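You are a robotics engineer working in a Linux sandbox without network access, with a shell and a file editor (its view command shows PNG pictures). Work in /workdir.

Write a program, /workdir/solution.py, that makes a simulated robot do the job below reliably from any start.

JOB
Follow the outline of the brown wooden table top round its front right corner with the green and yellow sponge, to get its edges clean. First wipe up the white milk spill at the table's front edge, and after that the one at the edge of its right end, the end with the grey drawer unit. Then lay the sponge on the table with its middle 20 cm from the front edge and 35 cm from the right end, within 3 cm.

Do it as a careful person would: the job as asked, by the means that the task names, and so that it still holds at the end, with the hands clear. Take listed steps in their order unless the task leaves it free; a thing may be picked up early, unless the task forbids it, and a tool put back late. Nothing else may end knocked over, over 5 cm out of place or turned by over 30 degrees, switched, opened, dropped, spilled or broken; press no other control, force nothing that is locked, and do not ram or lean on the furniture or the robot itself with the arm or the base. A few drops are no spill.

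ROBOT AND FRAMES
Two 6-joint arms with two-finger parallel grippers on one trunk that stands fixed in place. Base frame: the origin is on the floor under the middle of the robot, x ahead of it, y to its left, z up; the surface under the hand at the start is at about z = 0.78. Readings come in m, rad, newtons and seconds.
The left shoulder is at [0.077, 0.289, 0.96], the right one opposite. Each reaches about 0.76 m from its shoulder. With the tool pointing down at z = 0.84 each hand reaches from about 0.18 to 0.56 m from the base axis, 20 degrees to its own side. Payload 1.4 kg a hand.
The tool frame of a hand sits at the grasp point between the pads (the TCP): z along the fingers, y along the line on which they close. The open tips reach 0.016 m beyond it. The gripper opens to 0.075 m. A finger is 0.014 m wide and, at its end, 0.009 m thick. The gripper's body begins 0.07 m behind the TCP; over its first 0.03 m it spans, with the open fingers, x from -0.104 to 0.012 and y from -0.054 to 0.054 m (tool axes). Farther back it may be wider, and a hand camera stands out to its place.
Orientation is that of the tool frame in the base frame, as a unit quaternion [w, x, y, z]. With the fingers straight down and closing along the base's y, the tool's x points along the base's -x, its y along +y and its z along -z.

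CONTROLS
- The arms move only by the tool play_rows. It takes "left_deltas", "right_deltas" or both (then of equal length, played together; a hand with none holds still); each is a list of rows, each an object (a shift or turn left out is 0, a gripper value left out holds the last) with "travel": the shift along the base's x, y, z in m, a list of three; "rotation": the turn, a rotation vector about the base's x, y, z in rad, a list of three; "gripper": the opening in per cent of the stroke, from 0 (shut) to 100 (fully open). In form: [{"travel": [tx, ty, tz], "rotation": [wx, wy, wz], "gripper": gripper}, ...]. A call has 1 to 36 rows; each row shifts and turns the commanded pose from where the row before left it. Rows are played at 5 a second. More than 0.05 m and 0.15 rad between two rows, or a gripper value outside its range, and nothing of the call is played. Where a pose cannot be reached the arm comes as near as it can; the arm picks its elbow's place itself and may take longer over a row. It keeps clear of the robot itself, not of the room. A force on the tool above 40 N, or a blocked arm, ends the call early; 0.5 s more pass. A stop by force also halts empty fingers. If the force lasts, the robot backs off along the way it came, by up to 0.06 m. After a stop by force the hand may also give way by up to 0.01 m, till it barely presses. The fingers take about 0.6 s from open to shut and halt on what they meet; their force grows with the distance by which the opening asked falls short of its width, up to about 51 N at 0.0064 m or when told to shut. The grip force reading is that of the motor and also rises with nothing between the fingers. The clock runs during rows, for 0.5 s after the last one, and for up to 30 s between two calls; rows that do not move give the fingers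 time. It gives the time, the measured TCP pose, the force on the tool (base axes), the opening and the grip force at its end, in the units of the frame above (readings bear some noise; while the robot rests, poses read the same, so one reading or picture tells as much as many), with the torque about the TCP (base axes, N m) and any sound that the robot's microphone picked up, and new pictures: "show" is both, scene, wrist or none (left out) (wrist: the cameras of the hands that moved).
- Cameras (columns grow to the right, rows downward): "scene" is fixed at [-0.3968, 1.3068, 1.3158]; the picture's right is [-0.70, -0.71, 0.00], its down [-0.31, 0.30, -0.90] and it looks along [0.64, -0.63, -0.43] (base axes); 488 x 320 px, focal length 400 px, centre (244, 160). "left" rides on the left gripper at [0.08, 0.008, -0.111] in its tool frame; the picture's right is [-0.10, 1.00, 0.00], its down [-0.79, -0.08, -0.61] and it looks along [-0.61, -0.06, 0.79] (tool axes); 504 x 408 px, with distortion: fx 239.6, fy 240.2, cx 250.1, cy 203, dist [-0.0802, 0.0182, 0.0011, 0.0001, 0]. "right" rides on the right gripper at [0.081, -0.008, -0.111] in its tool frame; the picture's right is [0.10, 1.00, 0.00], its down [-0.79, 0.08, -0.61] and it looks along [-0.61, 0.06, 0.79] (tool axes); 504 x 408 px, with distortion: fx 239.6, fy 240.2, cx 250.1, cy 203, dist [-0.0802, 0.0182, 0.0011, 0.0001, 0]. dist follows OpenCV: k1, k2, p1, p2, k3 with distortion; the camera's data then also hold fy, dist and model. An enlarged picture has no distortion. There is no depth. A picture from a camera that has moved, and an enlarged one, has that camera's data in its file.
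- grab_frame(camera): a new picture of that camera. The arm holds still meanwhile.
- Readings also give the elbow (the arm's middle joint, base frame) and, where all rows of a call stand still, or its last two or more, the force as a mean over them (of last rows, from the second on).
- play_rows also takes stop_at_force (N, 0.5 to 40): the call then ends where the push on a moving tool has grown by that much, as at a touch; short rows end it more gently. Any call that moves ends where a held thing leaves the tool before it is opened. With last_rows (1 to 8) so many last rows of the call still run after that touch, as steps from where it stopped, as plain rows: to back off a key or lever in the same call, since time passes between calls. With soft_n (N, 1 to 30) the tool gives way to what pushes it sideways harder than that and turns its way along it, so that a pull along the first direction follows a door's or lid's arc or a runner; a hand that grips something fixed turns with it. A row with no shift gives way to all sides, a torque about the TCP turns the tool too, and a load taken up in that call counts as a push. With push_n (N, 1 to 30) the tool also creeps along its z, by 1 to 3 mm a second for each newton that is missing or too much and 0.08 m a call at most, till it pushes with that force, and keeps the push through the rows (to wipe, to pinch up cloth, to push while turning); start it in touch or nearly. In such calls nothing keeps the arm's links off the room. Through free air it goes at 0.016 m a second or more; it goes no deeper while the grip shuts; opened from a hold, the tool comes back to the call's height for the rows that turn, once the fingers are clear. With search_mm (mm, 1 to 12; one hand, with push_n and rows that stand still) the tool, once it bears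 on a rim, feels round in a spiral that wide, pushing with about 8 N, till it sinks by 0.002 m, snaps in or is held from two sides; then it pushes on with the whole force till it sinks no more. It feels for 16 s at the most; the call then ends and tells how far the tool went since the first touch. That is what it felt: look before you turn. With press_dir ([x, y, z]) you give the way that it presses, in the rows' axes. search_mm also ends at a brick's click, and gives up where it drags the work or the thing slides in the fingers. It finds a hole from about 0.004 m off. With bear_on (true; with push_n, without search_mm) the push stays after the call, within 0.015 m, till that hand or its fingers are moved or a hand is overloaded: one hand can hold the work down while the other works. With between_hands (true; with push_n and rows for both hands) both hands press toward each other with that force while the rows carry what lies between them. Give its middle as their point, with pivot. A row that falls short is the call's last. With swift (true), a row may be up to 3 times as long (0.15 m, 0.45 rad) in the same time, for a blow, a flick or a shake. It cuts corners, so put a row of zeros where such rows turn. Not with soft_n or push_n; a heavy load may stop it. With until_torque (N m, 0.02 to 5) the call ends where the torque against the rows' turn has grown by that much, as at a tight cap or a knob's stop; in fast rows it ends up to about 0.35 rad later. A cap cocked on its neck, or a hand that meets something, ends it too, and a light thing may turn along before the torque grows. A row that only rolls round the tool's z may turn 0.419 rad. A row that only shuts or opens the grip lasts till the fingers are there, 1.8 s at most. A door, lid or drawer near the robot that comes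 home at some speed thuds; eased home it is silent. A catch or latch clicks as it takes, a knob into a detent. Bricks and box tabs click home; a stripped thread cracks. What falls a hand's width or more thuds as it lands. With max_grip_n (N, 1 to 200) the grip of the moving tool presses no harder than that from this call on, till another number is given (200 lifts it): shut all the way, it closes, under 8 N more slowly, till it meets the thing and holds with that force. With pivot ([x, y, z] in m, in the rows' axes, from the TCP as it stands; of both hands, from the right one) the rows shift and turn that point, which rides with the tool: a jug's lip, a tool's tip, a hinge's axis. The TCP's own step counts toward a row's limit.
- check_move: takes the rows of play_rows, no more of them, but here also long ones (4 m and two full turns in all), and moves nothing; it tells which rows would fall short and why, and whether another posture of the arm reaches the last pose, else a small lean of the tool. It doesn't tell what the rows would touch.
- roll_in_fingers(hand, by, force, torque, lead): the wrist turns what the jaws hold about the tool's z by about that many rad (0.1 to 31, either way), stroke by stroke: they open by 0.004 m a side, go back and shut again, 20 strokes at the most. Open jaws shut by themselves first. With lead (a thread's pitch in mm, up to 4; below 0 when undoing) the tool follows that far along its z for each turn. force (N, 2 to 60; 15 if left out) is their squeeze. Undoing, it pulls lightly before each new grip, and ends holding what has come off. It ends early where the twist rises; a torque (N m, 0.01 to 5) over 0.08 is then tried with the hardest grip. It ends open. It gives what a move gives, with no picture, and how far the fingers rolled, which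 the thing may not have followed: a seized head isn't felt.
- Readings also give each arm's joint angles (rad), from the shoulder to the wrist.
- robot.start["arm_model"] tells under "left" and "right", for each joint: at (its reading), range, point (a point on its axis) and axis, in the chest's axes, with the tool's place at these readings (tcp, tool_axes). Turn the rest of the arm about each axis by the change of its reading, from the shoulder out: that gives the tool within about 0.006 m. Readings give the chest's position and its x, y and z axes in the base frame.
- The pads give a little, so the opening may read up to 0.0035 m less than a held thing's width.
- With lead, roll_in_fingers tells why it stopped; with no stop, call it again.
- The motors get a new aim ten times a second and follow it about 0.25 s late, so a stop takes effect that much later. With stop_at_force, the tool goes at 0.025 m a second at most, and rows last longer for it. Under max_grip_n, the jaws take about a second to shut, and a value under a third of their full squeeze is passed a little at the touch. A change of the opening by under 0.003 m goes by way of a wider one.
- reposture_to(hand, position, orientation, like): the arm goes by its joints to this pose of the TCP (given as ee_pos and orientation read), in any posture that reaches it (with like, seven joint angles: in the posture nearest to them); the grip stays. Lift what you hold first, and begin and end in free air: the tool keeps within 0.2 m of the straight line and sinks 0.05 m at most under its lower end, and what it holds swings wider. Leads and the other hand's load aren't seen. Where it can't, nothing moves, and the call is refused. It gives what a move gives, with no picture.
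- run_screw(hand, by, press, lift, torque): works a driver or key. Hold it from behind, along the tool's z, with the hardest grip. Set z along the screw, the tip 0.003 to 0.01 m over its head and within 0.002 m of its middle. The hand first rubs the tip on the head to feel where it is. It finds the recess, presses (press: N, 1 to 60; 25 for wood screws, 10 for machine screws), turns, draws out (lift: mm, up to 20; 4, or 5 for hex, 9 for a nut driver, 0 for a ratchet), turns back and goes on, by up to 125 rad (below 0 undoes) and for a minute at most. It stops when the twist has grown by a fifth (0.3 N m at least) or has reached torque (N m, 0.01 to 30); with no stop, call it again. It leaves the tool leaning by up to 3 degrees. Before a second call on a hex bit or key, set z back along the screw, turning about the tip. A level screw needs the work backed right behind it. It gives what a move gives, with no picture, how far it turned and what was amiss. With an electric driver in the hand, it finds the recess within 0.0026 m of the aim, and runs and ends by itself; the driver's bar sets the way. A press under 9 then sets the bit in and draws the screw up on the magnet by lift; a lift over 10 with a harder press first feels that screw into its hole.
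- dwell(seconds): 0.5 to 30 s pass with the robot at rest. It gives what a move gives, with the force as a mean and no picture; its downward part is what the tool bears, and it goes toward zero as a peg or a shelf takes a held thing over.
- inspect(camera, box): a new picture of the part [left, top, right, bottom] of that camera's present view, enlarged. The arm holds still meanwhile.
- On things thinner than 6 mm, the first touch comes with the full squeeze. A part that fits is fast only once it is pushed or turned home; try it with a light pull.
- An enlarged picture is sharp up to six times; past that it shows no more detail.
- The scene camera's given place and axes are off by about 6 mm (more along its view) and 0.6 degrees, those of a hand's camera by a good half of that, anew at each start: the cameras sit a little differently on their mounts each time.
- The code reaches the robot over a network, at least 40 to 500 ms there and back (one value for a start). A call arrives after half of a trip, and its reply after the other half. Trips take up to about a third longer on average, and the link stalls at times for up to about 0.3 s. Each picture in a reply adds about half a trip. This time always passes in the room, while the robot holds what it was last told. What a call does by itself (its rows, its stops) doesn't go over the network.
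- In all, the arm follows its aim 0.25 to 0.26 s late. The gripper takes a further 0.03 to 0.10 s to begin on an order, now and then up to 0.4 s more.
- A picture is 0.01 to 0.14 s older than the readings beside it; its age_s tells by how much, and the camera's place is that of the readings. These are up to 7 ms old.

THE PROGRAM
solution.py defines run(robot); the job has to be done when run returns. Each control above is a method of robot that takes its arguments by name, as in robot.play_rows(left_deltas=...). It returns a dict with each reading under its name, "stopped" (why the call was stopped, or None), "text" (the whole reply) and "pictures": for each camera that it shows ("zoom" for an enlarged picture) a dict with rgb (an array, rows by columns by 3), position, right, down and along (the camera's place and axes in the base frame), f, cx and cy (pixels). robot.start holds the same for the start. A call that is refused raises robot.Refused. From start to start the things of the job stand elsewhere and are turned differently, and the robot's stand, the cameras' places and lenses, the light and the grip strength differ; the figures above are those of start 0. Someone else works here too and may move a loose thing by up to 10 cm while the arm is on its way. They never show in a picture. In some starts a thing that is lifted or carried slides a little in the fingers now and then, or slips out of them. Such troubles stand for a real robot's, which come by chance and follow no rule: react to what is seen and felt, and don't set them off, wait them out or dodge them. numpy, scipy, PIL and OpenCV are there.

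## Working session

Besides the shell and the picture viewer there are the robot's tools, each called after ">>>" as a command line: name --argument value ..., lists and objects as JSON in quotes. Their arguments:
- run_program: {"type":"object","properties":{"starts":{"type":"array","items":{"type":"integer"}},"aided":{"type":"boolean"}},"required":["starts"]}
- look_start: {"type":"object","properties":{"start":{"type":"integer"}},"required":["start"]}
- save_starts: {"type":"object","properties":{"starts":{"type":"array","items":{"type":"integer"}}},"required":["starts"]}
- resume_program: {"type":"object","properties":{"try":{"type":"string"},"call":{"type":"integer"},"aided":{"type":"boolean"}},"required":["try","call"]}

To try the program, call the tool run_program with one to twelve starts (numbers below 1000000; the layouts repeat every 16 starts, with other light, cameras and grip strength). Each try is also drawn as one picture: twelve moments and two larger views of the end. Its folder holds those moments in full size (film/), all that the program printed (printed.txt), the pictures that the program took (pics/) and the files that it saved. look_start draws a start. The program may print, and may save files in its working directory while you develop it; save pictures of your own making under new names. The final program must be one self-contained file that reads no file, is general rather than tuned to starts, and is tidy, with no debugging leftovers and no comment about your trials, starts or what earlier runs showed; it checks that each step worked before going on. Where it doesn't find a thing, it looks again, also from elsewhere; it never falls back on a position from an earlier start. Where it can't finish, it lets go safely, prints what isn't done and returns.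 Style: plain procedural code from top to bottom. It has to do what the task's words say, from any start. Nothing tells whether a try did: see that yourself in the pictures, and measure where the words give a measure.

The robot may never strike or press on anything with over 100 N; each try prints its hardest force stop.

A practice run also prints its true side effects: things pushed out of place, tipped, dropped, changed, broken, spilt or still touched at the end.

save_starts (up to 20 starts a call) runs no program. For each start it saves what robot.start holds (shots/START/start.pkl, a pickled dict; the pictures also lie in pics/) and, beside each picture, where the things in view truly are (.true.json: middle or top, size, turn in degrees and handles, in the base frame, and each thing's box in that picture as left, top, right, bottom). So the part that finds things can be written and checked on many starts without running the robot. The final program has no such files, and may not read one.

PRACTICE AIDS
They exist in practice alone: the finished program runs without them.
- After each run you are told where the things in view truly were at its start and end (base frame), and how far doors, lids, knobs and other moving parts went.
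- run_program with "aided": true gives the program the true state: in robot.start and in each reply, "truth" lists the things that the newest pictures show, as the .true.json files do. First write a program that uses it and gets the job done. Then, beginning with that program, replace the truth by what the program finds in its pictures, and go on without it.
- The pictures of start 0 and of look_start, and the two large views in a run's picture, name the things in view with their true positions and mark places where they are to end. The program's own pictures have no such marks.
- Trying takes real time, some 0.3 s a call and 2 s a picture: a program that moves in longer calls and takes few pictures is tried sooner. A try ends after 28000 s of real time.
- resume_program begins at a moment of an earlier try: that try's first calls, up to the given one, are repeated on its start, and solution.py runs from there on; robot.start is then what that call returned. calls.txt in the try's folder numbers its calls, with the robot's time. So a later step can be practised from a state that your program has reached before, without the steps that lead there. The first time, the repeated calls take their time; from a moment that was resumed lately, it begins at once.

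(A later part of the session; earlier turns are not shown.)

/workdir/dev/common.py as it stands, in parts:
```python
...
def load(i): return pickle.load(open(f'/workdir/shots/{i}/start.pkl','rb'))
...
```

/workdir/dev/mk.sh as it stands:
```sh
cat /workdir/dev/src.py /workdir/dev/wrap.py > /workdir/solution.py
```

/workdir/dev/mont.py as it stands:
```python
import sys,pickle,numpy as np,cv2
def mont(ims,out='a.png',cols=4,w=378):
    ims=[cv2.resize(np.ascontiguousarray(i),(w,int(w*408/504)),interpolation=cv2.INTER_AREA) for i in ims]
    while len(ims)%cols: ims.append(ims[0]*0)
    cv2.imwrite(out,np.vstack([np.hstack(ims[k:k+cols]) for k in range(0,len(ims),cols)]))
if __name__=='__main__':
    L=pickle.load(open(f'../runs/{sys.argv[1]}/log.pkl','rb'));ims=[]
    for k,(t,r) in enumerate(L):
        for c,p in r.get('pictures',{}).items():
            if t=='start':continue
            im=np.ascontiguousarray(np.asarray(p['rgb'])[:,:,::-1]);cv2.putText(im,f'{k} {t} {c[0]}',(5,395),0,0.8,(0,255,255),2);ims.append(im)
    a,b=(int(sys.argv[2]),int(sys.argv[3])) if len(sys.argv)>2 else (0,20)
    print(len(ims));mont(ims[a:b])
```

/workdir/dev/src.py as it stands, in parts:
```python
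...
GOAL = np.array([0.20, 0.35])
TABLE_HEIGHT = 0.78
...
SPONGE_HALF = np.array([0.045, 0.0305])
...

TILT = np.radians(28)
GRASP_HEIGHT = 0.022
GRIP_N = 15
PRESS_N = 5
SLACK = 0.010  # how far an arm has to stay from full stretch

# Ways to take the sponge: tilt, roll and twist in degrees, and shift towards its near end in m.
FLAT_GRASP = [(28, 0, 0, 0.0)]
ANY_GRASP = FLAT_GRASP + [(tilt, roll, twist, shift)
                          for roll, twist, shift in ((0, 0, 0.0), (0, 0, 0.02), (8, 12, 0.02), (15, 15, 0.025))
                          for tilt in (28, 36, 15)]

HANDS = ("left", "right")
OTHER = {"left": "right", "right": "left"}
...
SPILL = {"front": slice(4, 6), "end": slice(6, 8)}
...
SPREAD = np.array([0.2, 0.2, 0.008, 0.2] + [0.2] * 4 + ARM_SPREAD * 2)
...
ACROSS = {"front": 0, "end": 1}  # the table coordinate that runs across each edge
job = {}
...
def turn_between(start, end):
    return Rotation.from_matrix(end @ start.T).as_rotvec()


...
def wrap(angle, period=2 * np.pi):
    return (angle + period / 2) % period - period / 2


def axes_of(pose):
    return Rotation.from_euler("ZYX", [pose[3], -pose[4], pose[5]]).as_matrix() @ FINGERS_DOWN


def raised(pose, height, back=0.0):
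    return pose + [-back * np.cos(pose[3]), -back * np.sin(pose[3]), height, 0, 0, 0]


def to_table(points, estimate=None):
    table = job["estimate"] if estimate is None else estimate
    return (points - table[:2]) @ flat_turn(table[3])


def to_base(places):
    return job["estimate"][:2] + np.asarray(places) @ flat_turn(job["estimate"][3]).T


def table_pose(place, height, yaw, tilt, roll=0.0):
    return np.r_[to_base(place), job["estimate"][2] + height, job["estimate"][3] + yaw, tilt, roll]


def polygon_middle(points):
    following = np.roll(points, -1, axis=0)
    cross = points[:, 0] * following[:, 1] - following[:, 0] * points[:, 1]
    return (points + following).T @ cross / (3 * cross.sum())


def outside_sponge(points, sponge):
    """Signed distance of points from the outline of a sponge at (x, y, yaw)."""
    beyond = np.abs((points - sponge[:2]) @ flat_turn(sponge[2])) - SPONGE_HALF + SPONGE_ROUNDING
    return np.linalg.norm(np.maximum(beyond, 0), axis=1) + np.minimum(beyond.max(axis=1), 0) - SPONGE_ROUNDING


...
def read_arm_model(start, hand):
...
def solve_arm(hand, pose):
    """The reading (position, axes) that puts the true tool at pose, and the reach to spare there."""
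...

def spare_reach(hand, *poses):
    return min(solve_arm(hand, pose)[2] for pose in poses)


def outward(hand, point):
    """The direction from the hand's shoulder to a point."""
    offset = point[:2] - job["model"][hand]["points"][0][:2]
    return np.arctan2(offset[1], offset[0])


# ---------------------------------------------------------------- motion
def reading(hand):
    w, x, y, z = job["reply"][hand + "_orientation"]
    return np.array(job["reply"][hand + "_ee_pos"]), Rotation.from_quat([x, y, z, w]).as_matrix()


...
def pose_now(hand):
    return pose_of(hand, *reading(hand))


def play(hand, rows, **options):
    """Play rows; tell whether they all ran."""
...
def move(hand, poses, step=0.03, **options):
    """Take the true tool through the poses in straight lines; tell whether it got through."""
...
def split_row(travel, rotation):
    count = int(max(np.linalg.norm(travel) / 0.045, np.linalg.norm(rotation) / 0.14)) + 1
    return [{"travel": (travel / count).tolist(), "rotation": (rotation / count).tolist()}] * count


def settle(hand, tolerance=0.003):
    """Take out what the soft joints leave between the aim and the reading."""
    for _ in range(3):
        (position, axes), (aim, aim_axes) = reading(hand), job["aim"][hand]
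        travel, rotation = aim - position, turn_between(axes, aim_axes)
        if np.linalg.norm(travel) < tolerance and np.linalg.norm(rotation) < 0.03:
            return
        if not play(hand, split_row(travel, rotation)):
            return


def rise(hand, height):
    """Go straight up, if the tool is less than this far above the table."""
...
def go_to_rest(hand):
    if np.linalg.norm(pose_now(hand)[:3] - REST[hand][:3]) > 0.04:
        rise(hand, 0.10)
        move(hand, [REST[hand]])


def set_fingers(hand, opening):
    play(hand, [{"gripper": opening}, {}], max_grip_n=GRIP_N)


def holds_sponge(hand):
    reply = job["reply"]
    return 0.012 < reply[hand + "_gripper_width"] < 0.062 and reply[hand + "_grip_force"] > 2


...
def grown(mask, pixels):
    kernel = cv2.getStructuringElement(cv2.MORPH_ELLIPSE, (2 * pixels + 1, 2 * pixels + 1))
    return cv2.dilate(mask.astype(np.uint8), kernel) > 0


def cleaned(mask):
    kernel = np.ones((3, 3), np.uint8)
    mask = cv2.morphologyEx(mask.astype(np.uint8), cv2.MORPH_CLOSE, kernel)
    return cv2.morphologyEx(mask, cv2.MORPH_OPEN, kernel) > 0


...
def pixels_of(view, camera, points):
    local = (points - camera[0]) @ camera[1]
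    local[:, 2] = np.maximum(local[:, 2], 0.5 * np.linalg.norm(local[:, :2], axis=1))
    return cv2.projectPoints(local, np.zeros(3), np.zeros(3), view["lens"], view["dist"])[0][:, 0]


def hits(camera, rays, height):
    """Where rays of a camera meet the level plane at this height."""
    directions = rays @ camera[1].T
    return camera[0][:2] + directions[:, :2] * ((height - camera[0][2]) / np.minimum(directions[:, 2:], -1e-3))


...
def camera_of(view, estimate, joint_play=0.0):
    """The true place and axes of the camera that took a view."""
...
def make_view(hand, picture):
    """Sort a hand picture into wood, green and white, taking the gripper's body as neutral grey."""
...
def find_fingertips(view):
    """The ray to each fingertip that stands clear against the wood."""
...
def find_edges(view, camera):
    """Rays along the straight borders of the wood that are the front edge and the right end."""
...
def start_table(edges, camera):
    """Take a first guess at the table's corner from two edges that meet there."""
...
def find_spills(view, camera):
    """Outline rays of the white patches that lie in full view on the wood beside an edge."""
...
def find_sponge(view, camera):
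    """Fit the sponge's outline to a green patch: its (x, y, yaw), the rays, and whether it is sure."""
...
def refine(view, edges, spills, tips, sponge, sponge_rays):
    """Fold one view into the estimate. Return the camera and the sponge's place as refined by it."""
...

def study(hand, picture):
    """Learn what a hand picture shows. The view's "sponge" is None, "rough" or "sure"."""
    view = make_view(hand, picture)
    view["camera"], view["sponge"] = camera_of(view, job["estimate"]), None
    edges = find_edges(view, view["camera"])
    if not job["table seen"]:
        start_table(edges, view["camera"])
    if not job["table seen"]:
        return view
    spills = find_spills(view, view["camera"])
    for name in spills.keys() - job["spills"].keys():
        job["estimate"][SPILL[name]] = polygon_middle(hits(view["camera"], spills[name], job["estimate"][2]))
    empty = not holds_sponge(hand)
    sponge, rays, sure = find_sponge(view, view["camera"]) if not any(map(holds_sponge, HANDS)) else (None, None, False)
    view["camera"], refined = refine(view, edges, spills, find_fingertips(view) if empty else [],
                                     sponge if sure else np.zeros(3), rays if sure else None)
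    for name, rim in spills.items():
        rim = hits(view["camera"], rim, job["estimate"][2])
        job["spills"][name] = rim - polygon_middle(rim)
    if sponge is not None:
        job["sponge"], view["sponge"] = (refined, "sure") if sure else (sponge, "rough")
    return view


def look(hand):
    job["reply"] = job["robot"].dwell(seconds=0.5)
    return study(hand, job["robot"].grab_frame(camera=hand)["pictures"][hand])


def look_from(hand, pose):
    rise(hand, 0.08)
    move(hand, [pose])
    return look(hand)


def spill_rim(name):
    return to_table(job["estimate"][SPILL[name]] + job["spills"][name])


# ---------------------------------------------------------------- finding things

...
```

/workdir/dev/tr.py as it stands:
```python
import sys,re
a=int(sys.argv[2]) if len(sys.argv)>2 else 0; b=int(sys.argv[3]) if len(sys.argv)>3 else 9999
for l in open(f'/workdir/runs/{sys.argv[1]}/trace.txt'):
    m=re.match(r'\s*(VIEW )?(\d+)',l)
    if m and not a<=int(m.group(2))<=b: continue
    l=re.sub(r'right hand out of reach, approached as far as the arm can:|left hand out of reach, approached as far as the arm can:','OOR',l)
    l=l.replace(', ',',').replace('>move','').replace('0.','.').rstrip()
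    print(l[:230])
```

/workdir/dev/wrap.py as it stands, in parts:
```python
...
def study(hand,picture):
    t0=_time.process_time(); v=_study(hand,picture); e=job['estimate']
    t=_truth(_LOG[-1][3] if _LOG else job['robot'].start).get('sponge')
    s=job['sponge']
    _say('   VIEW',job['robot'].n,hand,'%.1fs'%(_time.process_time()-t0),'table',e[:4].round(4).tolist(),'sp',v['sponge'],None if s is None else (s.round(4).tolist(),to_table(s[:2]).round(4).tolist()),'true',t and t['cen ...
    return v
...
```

```bash
cd /workdir/dev && cp src.py src_v0.py && python - <<'E'
s=open('src.py').read()
def rep(a,b,n=1):
    global s
    assert s.count(a)>=1,a
    s=s.replace(a,b)
rep('''TILT = np.radians(28)
GRASP_HEIGHT = 0.022
GRIP_N = 15
PRESS_N = 5
SLACK = 0.010  # how far an arm has to stay from full stretch

# Ways to take the sponge: tilt, roll and twist in degrees, and shift towards its near end in m.
FLAT_GRASP = [(28, 0, 0, 0.0)]
ANY_GRASP = FLAT_GRASP + [(tilt, roll, twist, shift)
                          for roll, twist, shift in ((0, 0, 0.0), (0, 0, 0.02), (8, 12, 0.02), (15, 15, 0.025))
                          for tilt in (28, 36, 15)]
''','''CAMERA = np.array([0.081, 0.0, -0.111])  # in the tool frame
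SHELF = (0.195, 0.885)  # a hand camera clears the robot's own shelf beyond this x or above this z

GRASP_HEIGHT = 0.022
CARRY_HEIGHT = 0.047
GRIP_N = 15
PRESS_N = 2
SLACK = 0.010  # how far an arm has to stay from full stretch
TILTS = np.radians([15, 22, 28, 35])

# Ways to take the sponge, easiest first: tilt, roll, twist, and a shift towards its near end.
ANY_GRASP = [(tilt, roll, twist, shift)
             for roll, twist, shift in ((0, 0, 0), (0, 0, 0.02), (0.14, 0.2, 0.02), (0.26, 0.26, 0.025))
             for tilt in TILTS]
''')
rep('''def spare_reach(hand, *poses):
    return min(solve_arm(hand, pose)[2] for pose in poses)
''','''def spare_reach(hand, *poses):
    """The least reach to spare over the poses; below zero if one is out of reach or meets the shelf."""
    spares = []
    for pose in poses:
        position, axes, spare = solve_arm(hand, pose)
        cameras = np.array([position + axes @ CAMERA, pose[:3] + axes_of(pose) @ CAMERA])
        clearance = (cameras[:, [0, 2]] - SHELF).max(axis=1).min()
        spares.append(spare if clearance > 0 else min(spare, clearance))
    return min(spares)
''')
rep('''    """Take out what the soft joints leave between the aim and the reading."""
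    for _ in range(3):
        (position, axes), (aim, aim_axes) = reading(hand), job["aim"][hand]
        travel, rotation = aim - position, turn_between(axes, aim_axes)
        if np.linalg.norm(travel) < tolerance and np.linalg.norm(rotation) < 0.03:
            return
        if not play(hand, split_row(travel, rotation)):
            return
''','''    """Take out what the soft joints leave between the aim and the reading, without bearing down hard."""
    room_below = 0.015
    for _ in range(3):
        (position, axes), (aim, aim_axes) = reading(hand), job["aim"][hand]
        travel, rotation = aim - position, turn_between(axes, aim_axes)
        travel[2] = max(travel[2], -room_below)
        room_below += travel[2]
        if np.linalg.norm(travel) < tolerance and np.linalg.norm(rotation) < 0.03:
            return
        if not play(hand, split_row(travel, rotation)):
            return
''')
a=s.index('def study(hand, picture):')
s=s[:a]+'''def study(hand, picture):
    """Learn what a hand picture shows of the table, the spills, the sponge and the arm."""
    view = make_view(hand, picture)
    view["camera"] = camera_of(view, job["estimate"])
    edges = find_edges(view, view["camera"])
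    if not job["table seen"]:
        start_table(edges, view["camera"])
    if not job["table seen"]:
        return view
    spills = find_spills(view, view["camera"])
    for name in spills.keys() - job["spills"].keys():
        job["estimate"][SPILL[name]] = polygon_middle(hits(view["camera"], spills[name], job["estimate"][2]))
    sponge, rays, sure = (None, None, False) if any(map(holds_sponge, HANDS)) else find_sponge(view, view["camera"])
    tips = [] if holds_sponge(hand) else find_fingertips(view)
    view["camera"], refined = refine(view, edges, spills, tips, sponge if sure else np.zeros(3), rays if sure else None)
    for name, rim in spills.items():
        rim = hits(view["camera"], rim, job["estimate"][2])
        job["spills"][name] = rim - polygon_middle(rim)
    if sure:
        job["sponge"], job["sponge sure"] = refined, True
    elif sponge is not None and not job["sponge sure"]:
        job["sponge"] = sponge
    return view


def look(hand):
    job["reply"] = job["robot"].dwell(seconds=0.5)
    return study(hand, job["robot"].grab_frame(camera=hand)["pictures"][hand])


def look_from(hand, pose):
    rise(hand, 0.08)
    move(hand, [pose])
    return look(hand)


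def sees_sponge(hand):
    job["sponge sure"] = False
    look(hand)
    return job["sponge sure"]


def spill_rim(name):
    return to_table(job["estimate"][SPILL[name]] + job["spills"][name])


# ---------------------------------------------------------------- finding things

def survey():
    """Find the table's corner and both spills, and calibrate both arms on them."""
    for hand in ("right", "left"):
        study(hand, job["robot"].start["pictures"][hand])
    go_to_rest("left")
    for x, y, yaw in ((0.36, -0.15, 0.0), (0.28, -0.25, 0.0), (0.42, -0.25, 0.3), (0.30, -0.40, 0.3), (0.30, 0.0, 0.0)):
        if not job["table seen"]:
            look_from("right", np.array([x, y, 1.0, yaw, 0.25, 0.0]))
    if not job["table seen"]:
        raise RuntimeError("the table's front right corner was not found")

    stands = [((0.00, 0.22), 0.22, 0.0, 0.30), ((0.03, 0.10), 0.16, 0.2, 0.25), ((0.04, 0.22), 0.12, 0.3, 0.45),
              ((0.02, 0.34), 0.20, 0.2, 0.30), ((0.08, 0.15), 0.20, -0.3, 0.25), ((-0.02, 0.05), 0.20, 0.0, 0.30)]
    for count, stand in enumerate(stands):
        if count < 3 or len(job["spills"]) < 2:
            look_from("right", table_pose(*stand))
    go_to_rest("right")
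    for stand in (((0.03, 0.34), 0.14, -0.4, 0.40), ((0.00, 0.42), 0.22, -0.2, 0.30)):
        look_from("left", table_pose(*stand))
    for name in SPILL.keys() - job["spills"].keys():
        raise RuntimeError(f"the spill at the {name} was not found")


def nearest_hand(point):
    return min(HANDS, key=lambda hand: np.linalg.norm(point[:2] - job["model"][hand]["points"][0][:2]))


def search_sponge():
    """Look where the sponge was last glimpsed, and from one place after another, until it is seen whole."""
    stands = [("left", (0.03, 0.45), 0.0), ("left", (0.12, 0.45), 0.0), ("left", (0.05, 0.62), 0.0),
              ("right", (0.03, 0.15), 0.0), ("right", (0.08, 0.25), 0.4), ("left", (0.15, 0.60), 0.3)]
    for hand, place, yaw in stands:
        for height, back in ((0.16, 0.09), (0.20, 0.04)):
            if not job["sponge sure"] and job["sponge"] is not None:
                glimpse, job["sponge"] = job["sponge"], None
                nearest = nearest_hand(glimpse)
                go_to_rest(OTHER[nearest])
                above = np.r_[glimpse[:2], job["estimate"][2], outward(nearest, glimpse), 0.4, 0.0]
                look_from(nearest, raised(above, height, back))
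        if not job["sponge sure"]:
            go_to_rest(OTHER[hand])
            look_from(hand, table_pose(place, 0.22, yaw, 0.35))
    if not job["sponge sure"]:
        raise RuntimeError("the sponge was not found")


# ---------------------------------------------------------------- handling the sponge

def plan_grasp(hand, ways):
    """The first of these ways in which the hand reaches the sponge, as (pose, shift), or None."""
    x, y, angle = job["sponge"]
    bearing, present = outward(hand, job["sponge"]), pose_now(hand)[3]
    yaws = [bearing + wrap(angle + flip - bearing) for flip in (0, np.pi)]
    yaws.sort(key=lambda yaw: abs(yaw - bearing) + 0.3 * abs(yaw - present))
    for tilt, roll, twist, shift in ways:
        for yaw in yaws:
            side = np.sign(bearing - yaw)
            pose = raised(np.array([x, y, job["estimate"][2], yaw, 0, 0]), GRASP_HEIGHT, back=shift)
            pose[3:] += [side * twist, tilt, side * roll]
            if spare_reach(hand, pose, raised(pose, 0.04), raised(pose, 0.075, back=0.035)) > SLACK:
                return pose, shift
    return None


def pick_up(hand, ways):
    """Close in on the sponge in stages, looking anew at each; tell whether it is in the hand."""
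    go_to_rest(OTHER[hand])
    rise(hand, 0.08)
    set_fingers(hand, 100)
    stages = ((0.075, 0.035, 0.03, 0.03), (0.04, 0.0, 0.015, 0.012), (0.0, 0.0, 0.008, 0.009))
    stage = 0
    for _ in range(12):
        plan = plan_grasp(hand, ways)
        if plan is None:
            break
        height, back, step, tolerance = stages[stage]
        expected = job["sponge"]
        arrived = move(hand, [raised(plan[0], height, back)], step)
        settle(hand, 0.0025 if stage else 0.006)
        if not sees_sponge(hand):
            break
        change = job["sponge"] - expected
        if not arrived or np.linalg.norm(change[:2]) > tolerance or abs(wrap(change[2], np.pi)) > 0.2:
            stage = 0
            rise(hand, 0.08)
        elif stage < 2:
            stage += 1
        else:
            set_fingers(hand, 0)
            job["grasp"], job["sponge sure"] = (plan[0][4], plan[0][5], plan[1]), False
            if holds_sponge(hand):
                return True
            set_fingers(hand, 100)
            break
    rise(hand, 0.08)
    return False


def holding_pose(place, yaw, grasp):
    """The pose at which a sponge held with (tilt, roll, shift) lies with its middle on this place."""
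    return raised(table_pose(place, GRASP_HEIGHT, yaw, *grasp[:2]), 0.0, back=grasp[2])


def carry(hand, pose):
    """Carry the sponge low over the table and lower it to pose; tell whether it is still held."""
    rise(hand, CARRY_HEIGHT)
    if not (holds_sponge(hand) and move(hand, [raised(pose, CARRY_HEIGHT - GRASP_HEIGHT)], step=0.02)):
        return False
    settle(hand, 0.004)
    return holds_sponge(hand) and move(hand, [pose], step=0.008) and holds_sponge(hand)


def let_go(hand):
    """Open the hand, with the sponge on the table if it is still held, back off and look at it."""
    pose = pose_now(hand)
    gap = pose[2] - job["estimate"][2] - GRASP_HEIGHT
    if holds_sponge(hand) and gap > 0.012:
        move(hand, [raised(pose, -gap)], step=0.008)
    set_fingers(hand, 100)
    rise(hand, 0.07)
    move(hand, [raised(pose_now(hand), 0.04, back=0.04)])
    job["sponge"] = pose[[0, 1, 3]]
    sees_sponge(hand)


def set_aside(giver, taker, tilt):
    """Lay the sponge on the dry place, off the goal, that leaves both hands the most reach."""
    wet = [spill_rim(name) for name in SPILL if name not in job["clean"]]
    options = []
    for place in ((front, end) for front in (0.085, 0.12, 0.17) for end in np.arange(0.175, 0.50, 0.025)):
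        for yaw in (-0.4, 0.0, 0.4):
            dry = all(outside_sponge(rim, np.r_[place, yaw]).min() > 0.03 for rim in wet)
            if dry and np.linalg.norm(GOAL - place) > 0.06:
                pose, taken = holding_pose(place, yaw, job["grasp"]), holding_pose(place, yaw, (tilt, 0, 0))
                gives = spare_reach(giver, pose, raised(pose, 0.05))
                takes = spare_reach(taker, taken, raised(taken, 0.05))
                options.append((gives > SLACK, min(gives, takes), pose))
    if holds_sponge(giver):
        carry(giver, max(options, key=lambda option: option[:2])[2])
    let_go(giver)


def fetch(hand, tilt):
    """Get the sponge squarely into this hand at this tilt, moving it nearer first if need be."""
    square = [(tilt, 0, 0, 0)]
    for _ in range(8):
        search_sponge()
        if plan_grasp(hand, square):
            if pick_up(hand, square):
                return
            continue
        nearest = nearest_hand(job["sponge"])
        helper = next((helper for helper in (nearest, OTHER[nearest]) if plan_grasp(helper, ANY_GRASP)), None)
        if helper is None:
            raise RuntimeError("the sponge lies out of reach")
        if pick_up(helper, ANY_GRASP):
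            set_aside(helper, hand, tilt)
    raise RuntimeError("the sponge could not be picked up")


# ---------------------------------------------------------------- wiping

def lanes_over(name, overshoot):
    """The sponge's lanes over a spill, along its edge, as pairs of places: corner side and far side."""
    rim, across = spill_rim(name), ACROSS[name]
    low, high, half = rim.min(axis=0), rim.max(axis=0), SPONGE_HALF - 0.002
    outer = max(low[across] + half[across] - 0.02, half[across] + 0.01)
    inner = max(high[across] - half[across] + 0.02, outer)
    near = max(low[1 - across] - half[1 - across] - 0.02, half[1 - across] + 0.01)
    far = high[1 - across] - half[1 - across] + overshoot
    return [[np.roll([lane, along], across) for along in (near, far)]
            for lane in np.linspace(outer, inner, int(np.ceil((inner - outer) / 0.027)) + 1)]


def plan_wiping():
    """The tilt at which the right hand reaches all lanes, and for each spill the yaw and the lanes."""
    for overshoot in (0.05, 0.035, 0.02):
        for yaw in np.radians([0, 15, 30, 40]):
            for tilt in TILTS[:3]:
                plan = {"front": (yaw, lanes_over("front", overshoot)), "end": (0.0, lanes_over("end", 0.045))}
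                poses = [raised(holding_pose(place, turned, (tilt, 0, 0)), -0.01)
                         for turned, lanes in plan.values() for lane in lanes for place in lane]
                if spare_reach("right", *poses) > 2 * SLACK:
                    return tilt, plan
    raise RuntimeError("the spills lie out of reach")


def slide(places, yaw, **options):
    """Slide the sponge through the places; tell whether it went all the way in the hand."""
    poses = [holding_pose(place, yaw, job["grasp"]) for place in places]
    return move("right", poses, step=0.012, **options) and holds_sponge("right")


def press_along(place, yaw):
    return slide([place], yaw, push_n=PRESS_N, press_dir=[0, 0, -1])


def scrub(name, yaw, lanes):
    """Wipe to and fro. The press is set on the strokes away from the shoulder, where the wrist is firm."""
    job["wetted"].add(name)
    for near, far in lanes * 4:
        if not (slide([near], yaw) and press_along(far, yaw) and slide([near], yaw)):
            return False
    return True


def follow_outline(yaw, lane):
    """Wipe along the front edge from the far side of its spill, round the corner and into the right end."""
    (near, far), radius = lane, 0.02
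    front, end = SPONGE_HALF + [0.005, 0.010]
    bend = [(front + radius * (1 - np.cos(angle)), end + radius * (1 - np.sin(angle)))
            for angle in np.linspace(0, np.pi / 2, 4)]
    return press_along(far, yaw) and slide([(front, near[1])], yaw) and slide(bend, 0.0)


def milk_left(hand, name):
    """Look at a spill's place; give the area that is still milky, or None if it is hidden."""
    rim = spill_rim(name)
    low, high = np.maximum(rim.min(axis=0) - 0.035, 0.018), rim.max(axis=0) + 0.035
    cell = 0.0015
    grid = np.stack(np.meshgrid(np.arange(low[0], high[0], cell), np.arange(low[1], high[1], cell)), axis=-1)
    points = np.c_[to_base(grid.reshape(-1, 2)), np.full(grid[..., 0].size, job["estimate"][2])]
    for offset in ((-0.02, 0.14), (0.02, 0.17), (-0.04, 0.10)):
        view = look_from(hand, table_pose(rim.mean(axis=0) + offset, 0.14, 0.0, 0.2))
        pixels = pixels_of(view, view["camera"], points).reshape(grid.shape).astype(np.float32)
        hidden = view["blind"] | grown(view["green"] | view["foam"], 4)
        seen = cv2.remap(hidden.astype(np.uint8), pixels, None, cv2.INTER_NEAREST, borderValue=1) == 0
        if seen.mean() > 0.9:
            paleness = cv2.remap(cv2.GaussianBlur(view["paleness"], (0, 0), 1.0), pixels, None, cv2.INTER_LINEAR)
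            milky = cleaned(seen & (paleness > min(np.median(paleness[seen]), 0.33) + 0.13))
            return milky.sum() * cell ** 2
    return None


def inspect_spill(hand, name):
    area = milk_left(hand, name)
    print(f"milk left at the {name}: " + ("not seen" if area is None else f"{area * 1e4:.1f} square cm"))
    job["checks"][name] += 1
    if area is not None and area < 0.3e-4:
        job["clean"].add(name)


def needs_wiping(name):
    return name not in job["clean"] and job["checks"][name] < 3


def wipe_edges(plan):
    """Wipe what is still to be wiped, in one contact; tell whether the sponge stayed in the hand."""
    yaw, lanes = plan["end" if job["corner rounded"] else "front"]
    if not carry("right", holding_pose(lanes[0][0], yaw, job["grasp"])):
        return False
    while needs_wiping("front"):
        if not (scrub("front", yaw, lanes) and slide([lanes[0][0] - [0, 0.05]], yaw)):
            return False
        inspect_spill("left", "front")
        go_to_rest("left")
    job["corner rounded"] = job["corner rounded"] or follow_outline(yaw, lanes[0])
    return job["corner rounded"] and scrub("end", *plan["end"])


# ---------------------------------------------------------------- the job

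def goal_pose(hand, grasp):
    return holding_pose(GOAL, outward(hand, to_base(GOAL)) - job["estimate"][3], grasp)


def plan_laying():
    """The hand and the least tilt with which the goal is in easy reach; else the most reach there is."""
    options = []
    for tilt in TILTS:
        for hand in HANDS:
            pose = goal_pose(hand, (tilt, 0, 0))
            options.append((min(spare_reach(hand, pose, raised(pose, 0.05)), 2 * SLACK), hand, tilt))
    return max(options, key=lambda option: option[0])[1:]


def wipe_spills():
    tilt, plan = plan_wiping()
    for _ in range(8):
        fetch("right", tilt)
        if wipe_edges(plan):
            set_aside("right", *plan_laying())
            inspect_spill("right", "end")
        else:
            let_go("right")
        if not needs_wiping("end"):
            return


def lay_sponge():
    hand, tilt = plan_laying()
    for _ in range(6):
        fetch(hand, tilt)
        carry(hand, goal_pose(hand, job["grasp"]))
        let_go(hand)
        search_sponge()
        miss = np.linalg.norm(to_table(job["sponge"][:2]) - GOAL)
        print(f"the sponge lies {miss * 100:.1f} cm from its place")
        if miss < 0.014:
            job["laid"] = True
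            return


def withdraw():
    for hand in HANDS:
        if job["reply"][hand + "_gripper_width"] < 0.068:
            let_go(hand)
        go_to_rest(hand)


def run(robot):
    job.clear()
    job.update({"robot": robot, "reply": robot.start,
                "model": {hand: read_arm_model(robot.start, hand) for hand in HANDS},
                "estimate": np.r_[0.0, 0.0, TABLE_HEIGHT, np.zeros(len(SPREAD) - 3)],
                "covariance": np.diag(SPREAD ** 2), "views": dict.fromkeys(HANDS, 0),
                "table seen": False, "spills": {}, "sponge": None, "sponge sure": False,
                "wetted": set(), "checks": dict.fromkeys(SPILL, 0), "clean": set(),
                "corner rounded": False, "laid": False})
    job["aim"] = {hand: reading(hand) for hand in HANDS}
    for steps in ((survey, wipe_spills, lay_sponge), (withdraw,)):
        try:
            for step in steps:
                step()
        except (RuntimeError, robot.Refused) as problem:
            print(f"stopped: {problem}")

    undone = [f"wiping up the spill at the {name}" for name in SPILL if name not in job["clean"]]
    undone += [] if job["corner rounded"] else ["following the outline round the corner"]
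    undone += [] if job["laid"] else ["laying the sponge in its place"]
    print("not done: " + "; ".join(undone) if undone else "done")
'''
open('src.py','w').write(s)
w=open('wrap.py').read()
w=w.replace("'sp',v['sponge'],","'sp',job['sponge sure'],")
open('wrap.py','w').write(w)
E
sed -i "s/.replace('0.','.')//" tr.py; sh mk.sh; python -c "import src"
```

```text
(no output)
```

>>> run_program --starts '[0,3,8]' --aided true

```text
start 0: the program ran to its end; ended at 320 s after 167 calls; force stops 0; side effects: none; picture: runs/013_start0/film.png
truly, at the start (base frame, m): sponge middle [0.34, 0.246, 0.796]; table front strip top [0.407, 0.55, 0.78], turned -90.0 degrees; parcel scale tare button middle [0.576, -0.25, 0.844], slid to -0.0 (shut 0.0, open 0.002); parcel scale middle [0.695, -0.19, 0.97], turned -90.0 degrees
truly, at the end (base frame, m): sponge middle [0.478, 0.027, 0.796]; table front strip top [0.407, 0.55, 0.78], turned -90.0 degrees; parcel scale tare button middle [0.576, -0.25, 0.844], slid to -0.0 (shut 0.0, open 0.002); rubber stamp middle [0.66, -0.46, 0.909], turned -80.0 degrees
truly, parts that move: parcel scale tare button slides from 0 (shut) to 2 (open) mm: -0 at the start, -0 to -0 on the way, -0 at the end; feed key slides from 0 (shut) to 3 (open) mm: -0 at the start, -0 to -0 on the way, -0 at the end
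milk left at the front: 0.0 square cm
milk left at the end: 0.0 square cm
the sponge lies 0.1 cm from its place
done

start 3: the program ran to its end; ended at 302 s after 172 calls; force stops 0; side effects: none; picture: runs/013_start3/film.png
truly, at the start (base frame, m): sponge middle [0.453, 0.228, 0.796]; table front strip top [0.507, 0.65, 0.78], turned -90.0 degrees; parcel scale tare button middle [0.676, -0.15, 0.844], slid to -0.0 (shut 0.0, open 0.002)
truly, at the end (base frame, m): sponge middle [0.577, 0.13, 0.796]; table front strip top [0.507, 0.65, 0.78], turned -90.0 degrees
truly, parts that move: parcel scale tare button slides from 0 (shut) to 2 (open) mm: -0 at the start, -0 to -0 on the way, -0 at the end
milk left at the front: 0.0 square cm
milk left at the end: 0.0 square cm
the sponge lies 0.2 cm from its place
done

start 8: the program ran to its end; ended at 336 s after 173 calls; force stops 0; side effects: none; picture: runs/013_start8/film.png
truly, at the start (base frame, m): sponge middle [0.528, 0.312, 0.796]; table front strip top [0.507, 0.65, 0.78], turned -90.0 degrees; parcel scale tare button middle [0.676, -0.15, 0.844], slid to -0.0 (shut 0.0, open 0.002)
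truly, at the end (base frame, m): sponge middle [0.578, 0.128, 0.796]; table front strip top [0.507, 0.65, 0.78], turned -90.0 degrees
truly, parts that move: parcel scale tare button slides from 0 (shut) to 2 (open) mm: -0 at the start, -0 to -0 on the way, -0 at the end; feed key slides from 0 (shut) to 3 (open) mm: -0 at the start, -0 to -0 on the way, -0 at the end
milk left at the front: 0.0 square cm
milk left at the end: 0.0 square cm
the sponge lies 0.2 cm from its place
done
```

```bash
cd /workdir/dev && python tr.py 013_start3 56 150 | cut -c1-170
```

```text
56 77.5 wipe_spills>fetch>pick_up>settle r 1 err [1,1,-1] p [0.4622,-0.0092,0.8064] F [1.0,1.5,1.5] w 0.075 0.1
   VIEW 58 right 0.2s table [0.3752,-0.2183,0.7796,0.0079] sp True ([0.4567,-0.0124,3.1571],[0.0831,0.2052]) true [0.463,-0.017,0.796] 0.812
59 83.4 wipe_spills>fetch>pick_up>set_fingers r 2 err [2,1,-1] p [0.4627,-0.0091,0.8061] F [-2.3,-1.4,2.1] w 0.0391 8.9
60 84.9 wipe_spills>wipe_edges>carry>rise r 2 err [-3,-4,-16] p [0.4591,-0.0129,0.8154] F [1.1,2.1,-1.8] w 0.049 6.0
61 86.3 wipe_spills>wipe_edges>carry>rise>settle r 1 err [1,1,1] p [0.4633,-0.0081,0.8329] F [6.0,5.8,-1.2] w 0.0369 9.0
62 88.4 wipe_spills>wipe_edges>carry r 7 err [3,2,2] p [0.4367,0.0003,0.8324] F [4.5,4.9,-0.6] w 0.0369 9.1
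63 89.8 wipe_spills>wipe_edges>carry r 4 err [4,3,15] p [0.4384,0.0015,0.8208] F [0.5,1.2,2.5] w 0.0369 9.3
64 90.6 wipe_spills>wipe_edges>scrub>slide r 1 err [4,3,15] p [0.4383,0.0014,0.8208] F [-0.3,0.9,1.5] w 0.0369 8.8
65 93.7 wipe_spills>wipe_edges>scrub>press_along>slide r 12 err [17,-2,1] p [0.4481,0.135,0.807] F [-4.4,-8.0,3.4] w 0.037 9.8
66 96.7 wipe_spills>wipe_edges>scrub>slide r 12 err [14,23,-2] p [0.448,0.0218,0.8038] F [-2.0,1.0,2.8] w 0.037 9.8
67 97.8 wipe_spills>wipe_edges>scrub>slide r 2 err [5,17,-2] p [0.4552,0.0154,0.8034] F [-6.5,-1.8,4.5] w 0.037 9.5
68 100.8 wipe_spills>wipe_edges>scrub>press_along>slide r 12 err [18,-4,0] p [0.4656,0.1338,0.8067] F [-6.3,-9.6,3.4] w 0.037 10.1
69 103.9 wipe_spills>wipe_edges>scrub>slide r 12 err [15,26,-2] p [0.465,0.0246,0.8039] F [2.9,5.1,2.8] w 0.037 9.3
70 105.0 wipe_spills>wipe_edges>scrub>slide r 2 err [23,19,-1] p [0.4567,0.0176,0.8041] F [6.1,4.2,2.0] w 0.037 9.7
71 108.0 wipe_spills>wipe_edges>scrub>press_along>slide r 12 err [20,-5,0] p [0.4515,0.1326,0.806] F [-5.2,-9.4,4.2] w 0.037 10.1
72 111.1 wipe_spills>wipe_edges>scrub>slide r 12 err [16,28,-2] p [0.45,0.0265,0.8035] F [4.6,6.4,1.7] w 0.037 9.6
73 112.1 wipe_spills>wipe_edges>scrub>slide r 2 err [6,21,-3] p [0.4559,0.0195,0.8025] F [-6.4,-1.2,5.5] w 0.037 9.5
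74 115.2 wipe_spills>wipe_edges>scrub>press_along>slide r 12 err [19,-5,-1] p [0.466,0.1327,0.8055] F [-8.6,-11.9,4.5] w 0.037 9.8
75 118.3 wipe_spills>wipe_edges>scrub>slide r 12 err [15,25,-3] p [0.4648,0.0233,0.8028] F [1.5,3.7,1.8] w 0.037 9.8
76 119.3 wipe_spills>wipe_edges>scrub>slide r 2 err [22,17,-2] p [0.4558,0.0155,0.8039] F [4.7,3.8,1.1] w 0.037 9.4
77 122.4 wipe_spills>wipe_edges>scrub>press_along>slide r 12 err [20,-6,-1] p [0.4512,0.1318,0.8055] F [-5.7,-9.8,5.1] w 0.037 9.9
78 125.4 wipe_spills>wipe_edges>scrub>slide r 12 err [16,23,-3] p [0.4498,0.0219,0.803] F [2.6,5.6,1.8] w 0.037 9.7
79 126.5 wipe_spills>wipe_edges>scrub>slide r 2 err [5,17,-3] p [0.4554,0.0159,0.8023] F [-7.6,-3.6,4.9] w 0.037 10.0
80 129.6 wipe_spills>wipe_edges>scrub>press_along>slide r 12 err [19,-5,0] p [0.4658,0.1324,0.8062] F [-0.2,-3.4,4.4] w 0.037 9.6
81 132.7 wipe_spills>wipe_edges>scrub>slide r 12 err [17,23,-3] p [0.4669,0.0216,0.8027] F [4.3,5.6,2.4] w 0.037 9.9
82 133.7 wipe_spills>wipe_edges>scrub>slide r 2 err [25,17,-2] p [0.4587,0.0151,0.8034] F [6.1,5.6,1.6] w 0.037 9.3
83 136.8 wipe_spills>wipe_edges>scrub>press_along>slide r 12 err [20,-7,-1] p [0.4516,0.1302,0.8053] F [-2.8,-7.0,5.3] w 0.037 9.8
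84 139.8 wipe_spills>wipe_edges>scrub>slide r 12 err [16,24,-3] p [0.4503,0.0226,0.8025] F [2.7,6.3,2.3] w 0.037 10.0
85 140.9 wipe_spills>wipe_edges>scrub>slide r 2 err [6,17,-4] p [0.4559,0.0155,0.8021] F [-8.0,-2.4,5.2] w 0.037 9.8
86 144.0 wipe_spills>wipe_edges>scrub>press_along>slide r 12 err [19,-7,-1] p [0.466,0.1302,0.8055] F [-5.9,-9.0,4.8] w 0.037 10.4
87 147.1 wipe_spills>wipe_edges>scrub>slide r 12 err [15,24,-3] p [0.4646,0.0221,0.8025] F [4.0,5.8,2.6] w 0.037 10.3
88 148.7 wipe_spills>wipe_edges>slide r 5 err [19,18,-3] p [0.4545,-0.0337,0.802] F [2.8,4.3,0.6] w 0.037 10.1
89 151.1 wipe_spills>wipe_edges>inspect_spill>milk_left>look_from l 9 err [-2,-2,10] p [0.415,0.2158,0.9339] F [-6.2,3.0,-2.2] w 0.0748 0.0
   VIEW 91 left 0.1s table [0.3753,-0.2184,0.7796,0.008] sp False ([0.4567,-0.0124,3.1571],[0.0831,0.2053]) true [0.455,-0.035,0.796] 0.815
92 155.0 wipe_spills>wipe_edges>go_to_rest l 9 err [3,-4,11] p [0.2567,0.4167,0.9849] F [3.2,3.1,3.8] w 0.0748 0.0
93 158.8 wipe_spills>wipe_edges>follow_outline>press_along>slide r 16 err [18,-7,-1] p [0.4495,0.13,0.8056] F [-5.5,-11.4,4.0] w 0.037 9.8
94 161.9 wipe_spills>wipe_edges>follow_outline>slide r 12 err [16,21,-3] p [0.4419,0.0196,0.8028] F [-2.1,0.9,1.8] w 0.037 9.7
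95 165.7 wipe_spills>wipe_edges>follow_outline>slide r 16 err [13,15,-7] p [0.4617,-0.1624,0.7992] F [-4.8,1.9,5.7] w 0.037 10.1
96 166.6 wipe_spills>wipe_edges>scrub>slide r 1 err [21,9,-6] p [0.4606,-0.1602,0.7998] F [3.2,1.4,5.0] w 0.037 9.6
97 169.2 wipe_spills>wipe_edges>scrub>press_along>slide r 10 err [4,1,-5] p [0.5623,-0.1665,0.8008] F [-9.7,-1.4,3.8] w 0.037 9.4
98 171.8 wipe_spills>wipe_edges>scrub>slide r 10 err [27,1,-4] p [0.4668,-0.1689,0.8018] F [3.4,-1.4,2.4] w 0.037 9.5
99 172.9 wipe_spills>wipe_edges>scrub>slide r 2 err [19,-8,-4] p [0.4585,-0.1539,0.8017] F [-2.4,-3.0,4.9] w 0.037 9.6
100 175.5 wipe_spills>wipe_edges>scrub>press_along>slide r 10 err [3,1,-5] p [0.561,-0.1436,0.8009] F [-12.1,-2.8,4.7] w 0.037 9.7
101 178.2 wipe_spills>wipe_edges>scrub>slide r 10 err [27,2,-4] p [0.4658,-0.1438,0.8023] F [8.2,2.4,1.6] w 0.037 10.8
102 179.2 wipe_spills>wipe_edges>scrub>slide r 2 err [19,-7,-4] p [0.4583,-0.1299,0.8016] F [-1.7,-3.2,4.1] w 0.037 9.8
103 181.8 wipe_spills>wipe_edges>scrub>press_along>slide r 10 err [4,3,-5] p [0.5617,-0.1182,0.8016] F [-11.3,-2.7,3.2] w 0.037 10.3
104 184.5 wipe_spills>wipe_edges>scrub>slide r 10 err [26,4,-3] p [0.4653,-0.1187,0.8025] F [5.6,1.9,2.3] w 0.037 10.2
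105 185.9 wipe_spills>wipe_edges>scrub>slide r 4 err [18,13,-5] p [0.4573,-0.156,0.8009] F [2.3,4.6,1.5] w 0.037 9.6
106 188.6 wipe_spills>wipe_edges>scrub>press_along>slide r 10 err [2,2,-6] p [0.5601,-0.1659,0.8005] F [-9.2,-1.8,5.1] w 0.037 10.2
107 191.2 wipe_spills>wipe_edges>scrub>slide r 10 err [27,0,-4] p [0.4663,-0.1692,0.8019] F [5.7,0.6,2.7] w 0.037 9.7
108 192.2 wipe_spills>wipe_edges>scrub>slide r 2 err [19,-10,-4] p [0.4582,-0.1558,0.8016] F [-3.8,-5.7,4.0] w 0.037 9.1
109 194.8 wipe_spills>wipe_edges>scrub>press_along>slide r 10 err [3,-1,-5] p [0.5607,-0.1455,0.8011] F [-7.3,0.2,4.2] w 0.037 9.4
110 197.5 wipe_spills>wipe_edges>scrub>slide r 10 err [24,-1,-3] p [0.463,-0.1475,0.8024] F [4.9,0.9,2.0] w 0.037 9.6
111 198.5 wipe_spills>wipe_edges>scrub>slide r 2 err [17,-10,-4] p [0.4555,-0.1332,0.8024] F [-2.7,-5.3,2.2] w 0.037 9.8
112 201.2 wipe_spills>wipe_edges>scrub>press_along>slide r 10 err [3,0,-5] p [0.5606,-0.1213,0.8014] F [-8.7,-2.2,3.3] w 0.037 10.1
113 203.9 wipe_spills>wipe_edges>scrub>slide r 10 err [25,0,-3] p [0.4636,-0.1225,0.8026] F [6.5,2.0,0.8] w 0.037 9.9
114 205.3 wipe_spills>wipe_edges>scrub>slide r 4 err [18,13,-5] p [0.4579,-0.1569,0.801] F [0.8,3.1,3.5] w 0.037 9.7
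115 208.0 wipe_spills>wipe_edges>scrub>press_along>slide r 10 err [4,1,-5] p [0.5621,-0.1669,0.8008] F [-8.9,-2.0,4.6] w 0.037 10.0
116 210.6 wipe_spills>wipe_edges>scrub>slide r 10 err [26,-1,-4] p [0.4652,-0.1708,0.8018] F [2.7,-0.1,2.6] w 0.037 9.9
117 211.6 wipe_spills>wipe_edges>scrub>slide r 2 err [18,-9,-4] p [0.4573,-0.1552,0.8016] F [-3.1,-3.9,3.5] w 0.037 10.0
118 214.3 wipe_spills>wipe_edges>scrub>press_along>slide r 10 err [3,0,-5] p [0.5611,-0.1443,0.8013] F [-8.3,-2.5,3.0] w 0.037 10.2
119 216.9 wipe_spills>wipe_edges>scrub>slide r 10 err [26,1,-4] p [0.4655,-0.1451,0.8022] F [5.0,1.3,2.4] w 0.037 10.1
120 217.9 wipe_spills>wipe_edges>scrub>slide r 2 err [18,-8,-4] p [0.4566,-0.1309,0.8021] F [-3.6,-3.5,3.5] w 0.037 10.0
121 220.6 wipe_spills>wipe_edges>scrub>press_along>slide r 10 err [3,0,-5] p [0.5608,-0.1207,0.8014] F [-12.3,-2.9,5.1] w 0.037 9.5
122 223.2 wipe_spills>wipe_edges>scrub>slide r 10 err [25,2,-4] p [0.4638,-0.1212,0.8024] F [3.4,-0.2,1.5] w 0.037 9.8
123 224.7 wipe_spills>wipe_edges>scrub>slide r 4 err [19,14,-5] p [0.4585,-0.1559,0.8007] F [3.1,3.8,3.5] w 0.037 9.8
124 227.3 wipe_spills>wipe_edges>scrub>press_along>slide r 10 err [4,2,-6] p [0.5621,-0.1658,0.8006] F [-7.6,-1.1,4.9] w 0.037 10.0
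125 229.9 wipe_spills>wipe_edges>scrub>slide r 10 err [28,0,-4] p [0.4672,-0.1692,0.8016] F [6.7,1.9,1.2] w 0.037 9.7
126 231.0 wipe_spills>wipe_edges>scrub>slide r 2 err [20,-8,-4] p [0.459,-0.1545,0.8014] F [-2.6,-5.7,4.5] w 0.037 10.1
127 233.6 wipe_spills>wipe_edges>scrub>press_along>slide r 10 err [2,0,-5] p [0.5606,-0.144,0.8012] F [-7.9,-1.7,4.0] w 0.037 10.0
128 236.2 wipe_spills>wipe_edges>scrub>slide r 10 err [26,2,-4] p [0.4651,-0.1445,0.802] F [6.2,1.1,0.6] w 0.037 9.7
129 237.2 wipe_spills>wipe_edges>scrub>slide r 2 err [18,-7,-4] p [0.4568,-0.1302,0.8018] F [-4.3,-5.6,4.4] w 0.037 9.7
130 239.9 wipe_spills>wipe_edges>scrub>press_along>slide r 10 err [2,1,-5] p [0.5594,-0.1198,0.8012] F [-10.3,-3.3,4.5] w 0.037 10.4
131 242.5 wipe_spills>wipe_edges>scrub>slide r 10 err [27,3,-4] p [0.4662,-0.1202,0.802] F [7.4,2.5,2.3] w 0.037 9.8
132 247.2 wipe_spills>set_aside>carry>rise r 3 err [2,-3,-22] p [0.4675,-0.1236,0.8088] F [3.0,3.4,-2.0] w 0.0369 9.1
133 248.5 wipe_spills>set_aside>carry>rise>settle r 1 err [-3,-4,-5] p [0.4626,-0.1239,0.8258] F [-1.0,-1.2,-3.9] w 0.0491 6.5
134 250.7 wipe_spills>set_aside>carry r 8 err [1,-4,5] p [0.4608,0.0309,0.8367] F [-8.0,-7.4,-0.8] w 0.0376 8.9
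135 251.5 wipe_spills>set_aside>carry>settle r 1 err [0,0,1] p [0.4596,0.0345,0.832] F [-2.2,-3.9,0.2] w 0.0376 8.9
136 253.0 wipe_spills>set_aside>carry r 4 err [0,2,5] p [0.46,0.0367,0.8114] F [-5.4,-4.2,1.6] w 0.0376 9.2
137 254.2 wipe_spills>set_aside>let_go>set_fingers r 2 err [0,2,5] p [0.4598,0.0368,0.8112] F [-1.2,-2.1,1.4] w 0.0752 0.1
138 255.6 wipe_spills>set_aside>let_go>rise r 4 err [-3,0,-11] p [0.4569,0.0363,0.843] F [0.6,-0.8,-2.2] w 0.0752 0.0
139 256.4 wipe_spills>set_aside>let_go>rise>settle r 1 err [-1,1,0] p [0.4588,0.0373,0.8547] F [1.7,0.3,-1.0] w 0.0752 0.1
140 257.5 wipe_spills>set_aside>let_go r 2 err [4,6,7] p [0.4261,0.0266,0.9016] F [2.1,-0.3,0.1] w 0.0752 0.2
   VIEW 142 right 0.2s table [0.3752,-0.2185,0.7796,0.0082] sp True ([0.4593,0.0334,0.4087],[0.0862,0.2513]) true [0.463,0.03,0.796] 0.812
143 261.0 wipe_spills>inspect_spill>milk_left>look_from r 8 err [-24,10,5] p [0.4795,0.0086,0.9281] F [3.8,2.9,1.1] w 0.0752 0.1 ["OOR row 6 (row 6: the arm can't take th
   VIEW 145 right 0.2s table [0.3761,-0.2177,0.7793,0.0092] sp True ([0.461,0.0317,0.4122],[0.0872,0.2486]) true [0.463,0.03,0.796] 0.812
146 266.6 lay_sponge>fetch>pick_up>go_to_rest r 16 err [3,-2,-4] p [0.2521,-0.406,0.969] F [2.1,1.2,0.0] w 0.0752 0.0
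147 267.6 lay_sponge>fetch>pick_up>set_fingers l 2 err [1,-5,11] p [0.2555,0.4162,0.985] F [1.3,0.8,0.4] w 0.0748 0.0
148 271.7 lay_sponge>fetch>pick_up l 16 err [0,-4,12] p [0.4271,0.007,0.8924] F [-0.5,1.1,-1.3] w 0.0748 0.1
149 272.5 lay_sponge>fetch>pick_up>settle l 1 err [0,-1,-1] p [0.4268,0.0103,0.8796] F [-4.7,6.4,-2.0] w 0.0748 0.0
END table [0.3768,-0.2176,0.7789,0.0086] {'front': [0.0655,0.2991],'end': [0.1506,0.0744]}
END left [-0.2,0.2,1.0,-0.2,0.9,0.9] [-1.7,-0.1,-0.2,-0.4,3.9,-1.0]
END right [-0.7,0.3,0.4,-0.1,-2.3,-0.0] [-0.6,-0.4,0.7,3.6,3.1,-4.4]
```

View /workdir/runs/013_start3/film.png

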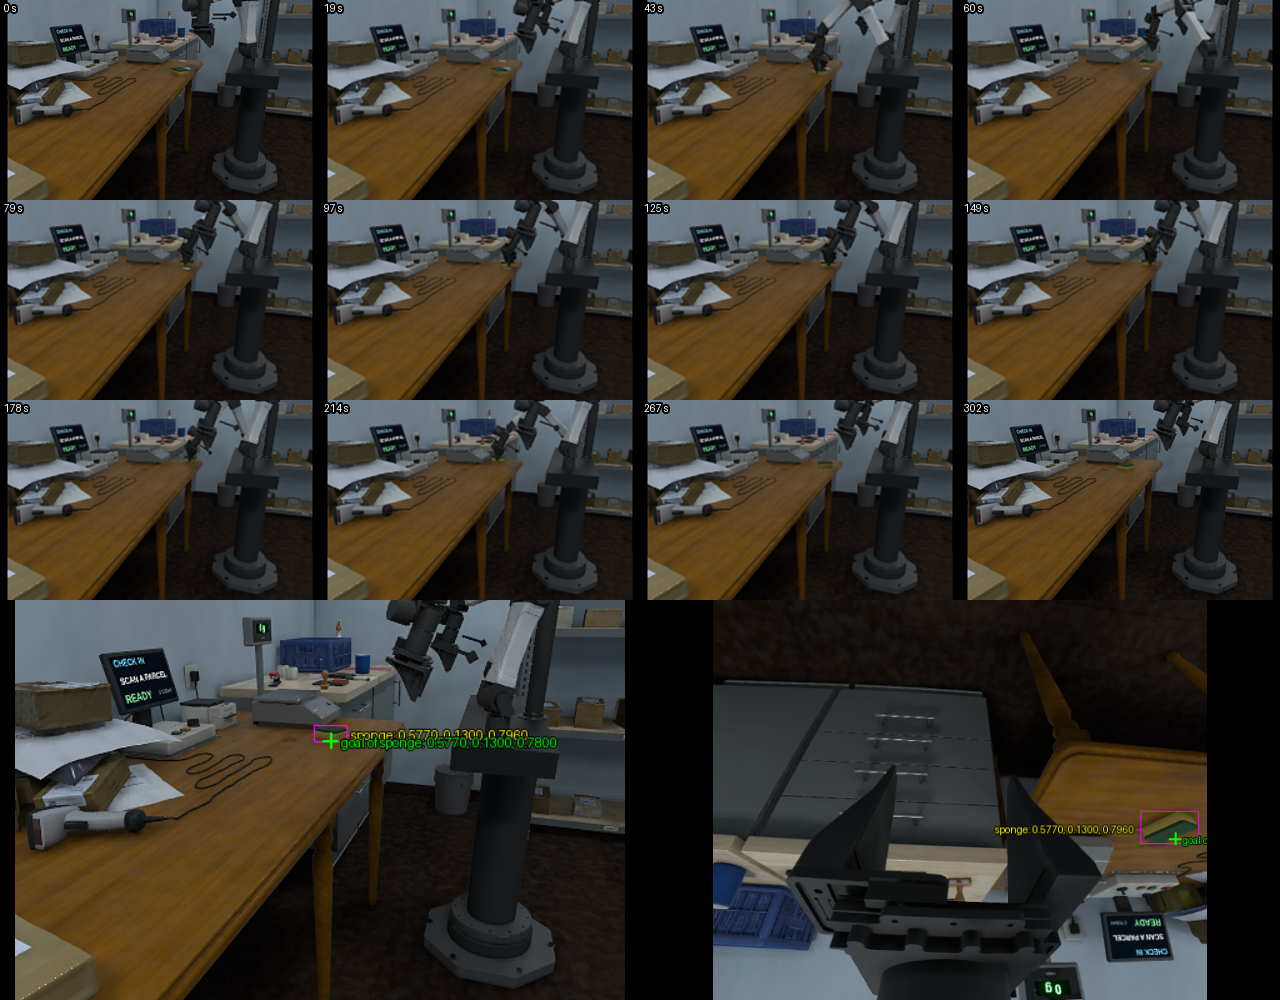

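```bash
cd /workdir/dev && cat > pics.py <<'E'
import sys,pickle,numpy as np,cv2
from mont import mont
pat=sys.argv[1];ims=[]
for run in sys.argv[2:]:
    lo,hi=0,9999
    if ':' in run: run,lo,hi=run.split(':');lo=int(lo);hi=int(hi)
    s,L=pickle.load(open(f'../runs/{run}/log.pkl','rb'))
    for k,(who,name,kw,r) in enumerate(L,1):
        if pat in who and lo<=k<=hi:
            for c,p in (r.get('pictures') or {}).items():
                im=np.asarray(p['rgb'])[:,:,::-1].astype(np.float32)
                im=np.ascontiguousarray(np.clip(im*min(2.5,170/np.percentile(im,90)),0,255).astype(np.uint8)[::-1,::-1])
                cv2.putText(im,f'{run[4:]} {k} {c[0]}',(5,25),0,0.8,(0,255,255),2);ims.append(im)
print(len(ims));mont(ims[:24],cols=4 if len(ims)>6 else 3,w=378 if len(ims)>6 else 504)
E
python pics.py milk_left 013_start0 013_start3 013_start8
```

```text
6
```

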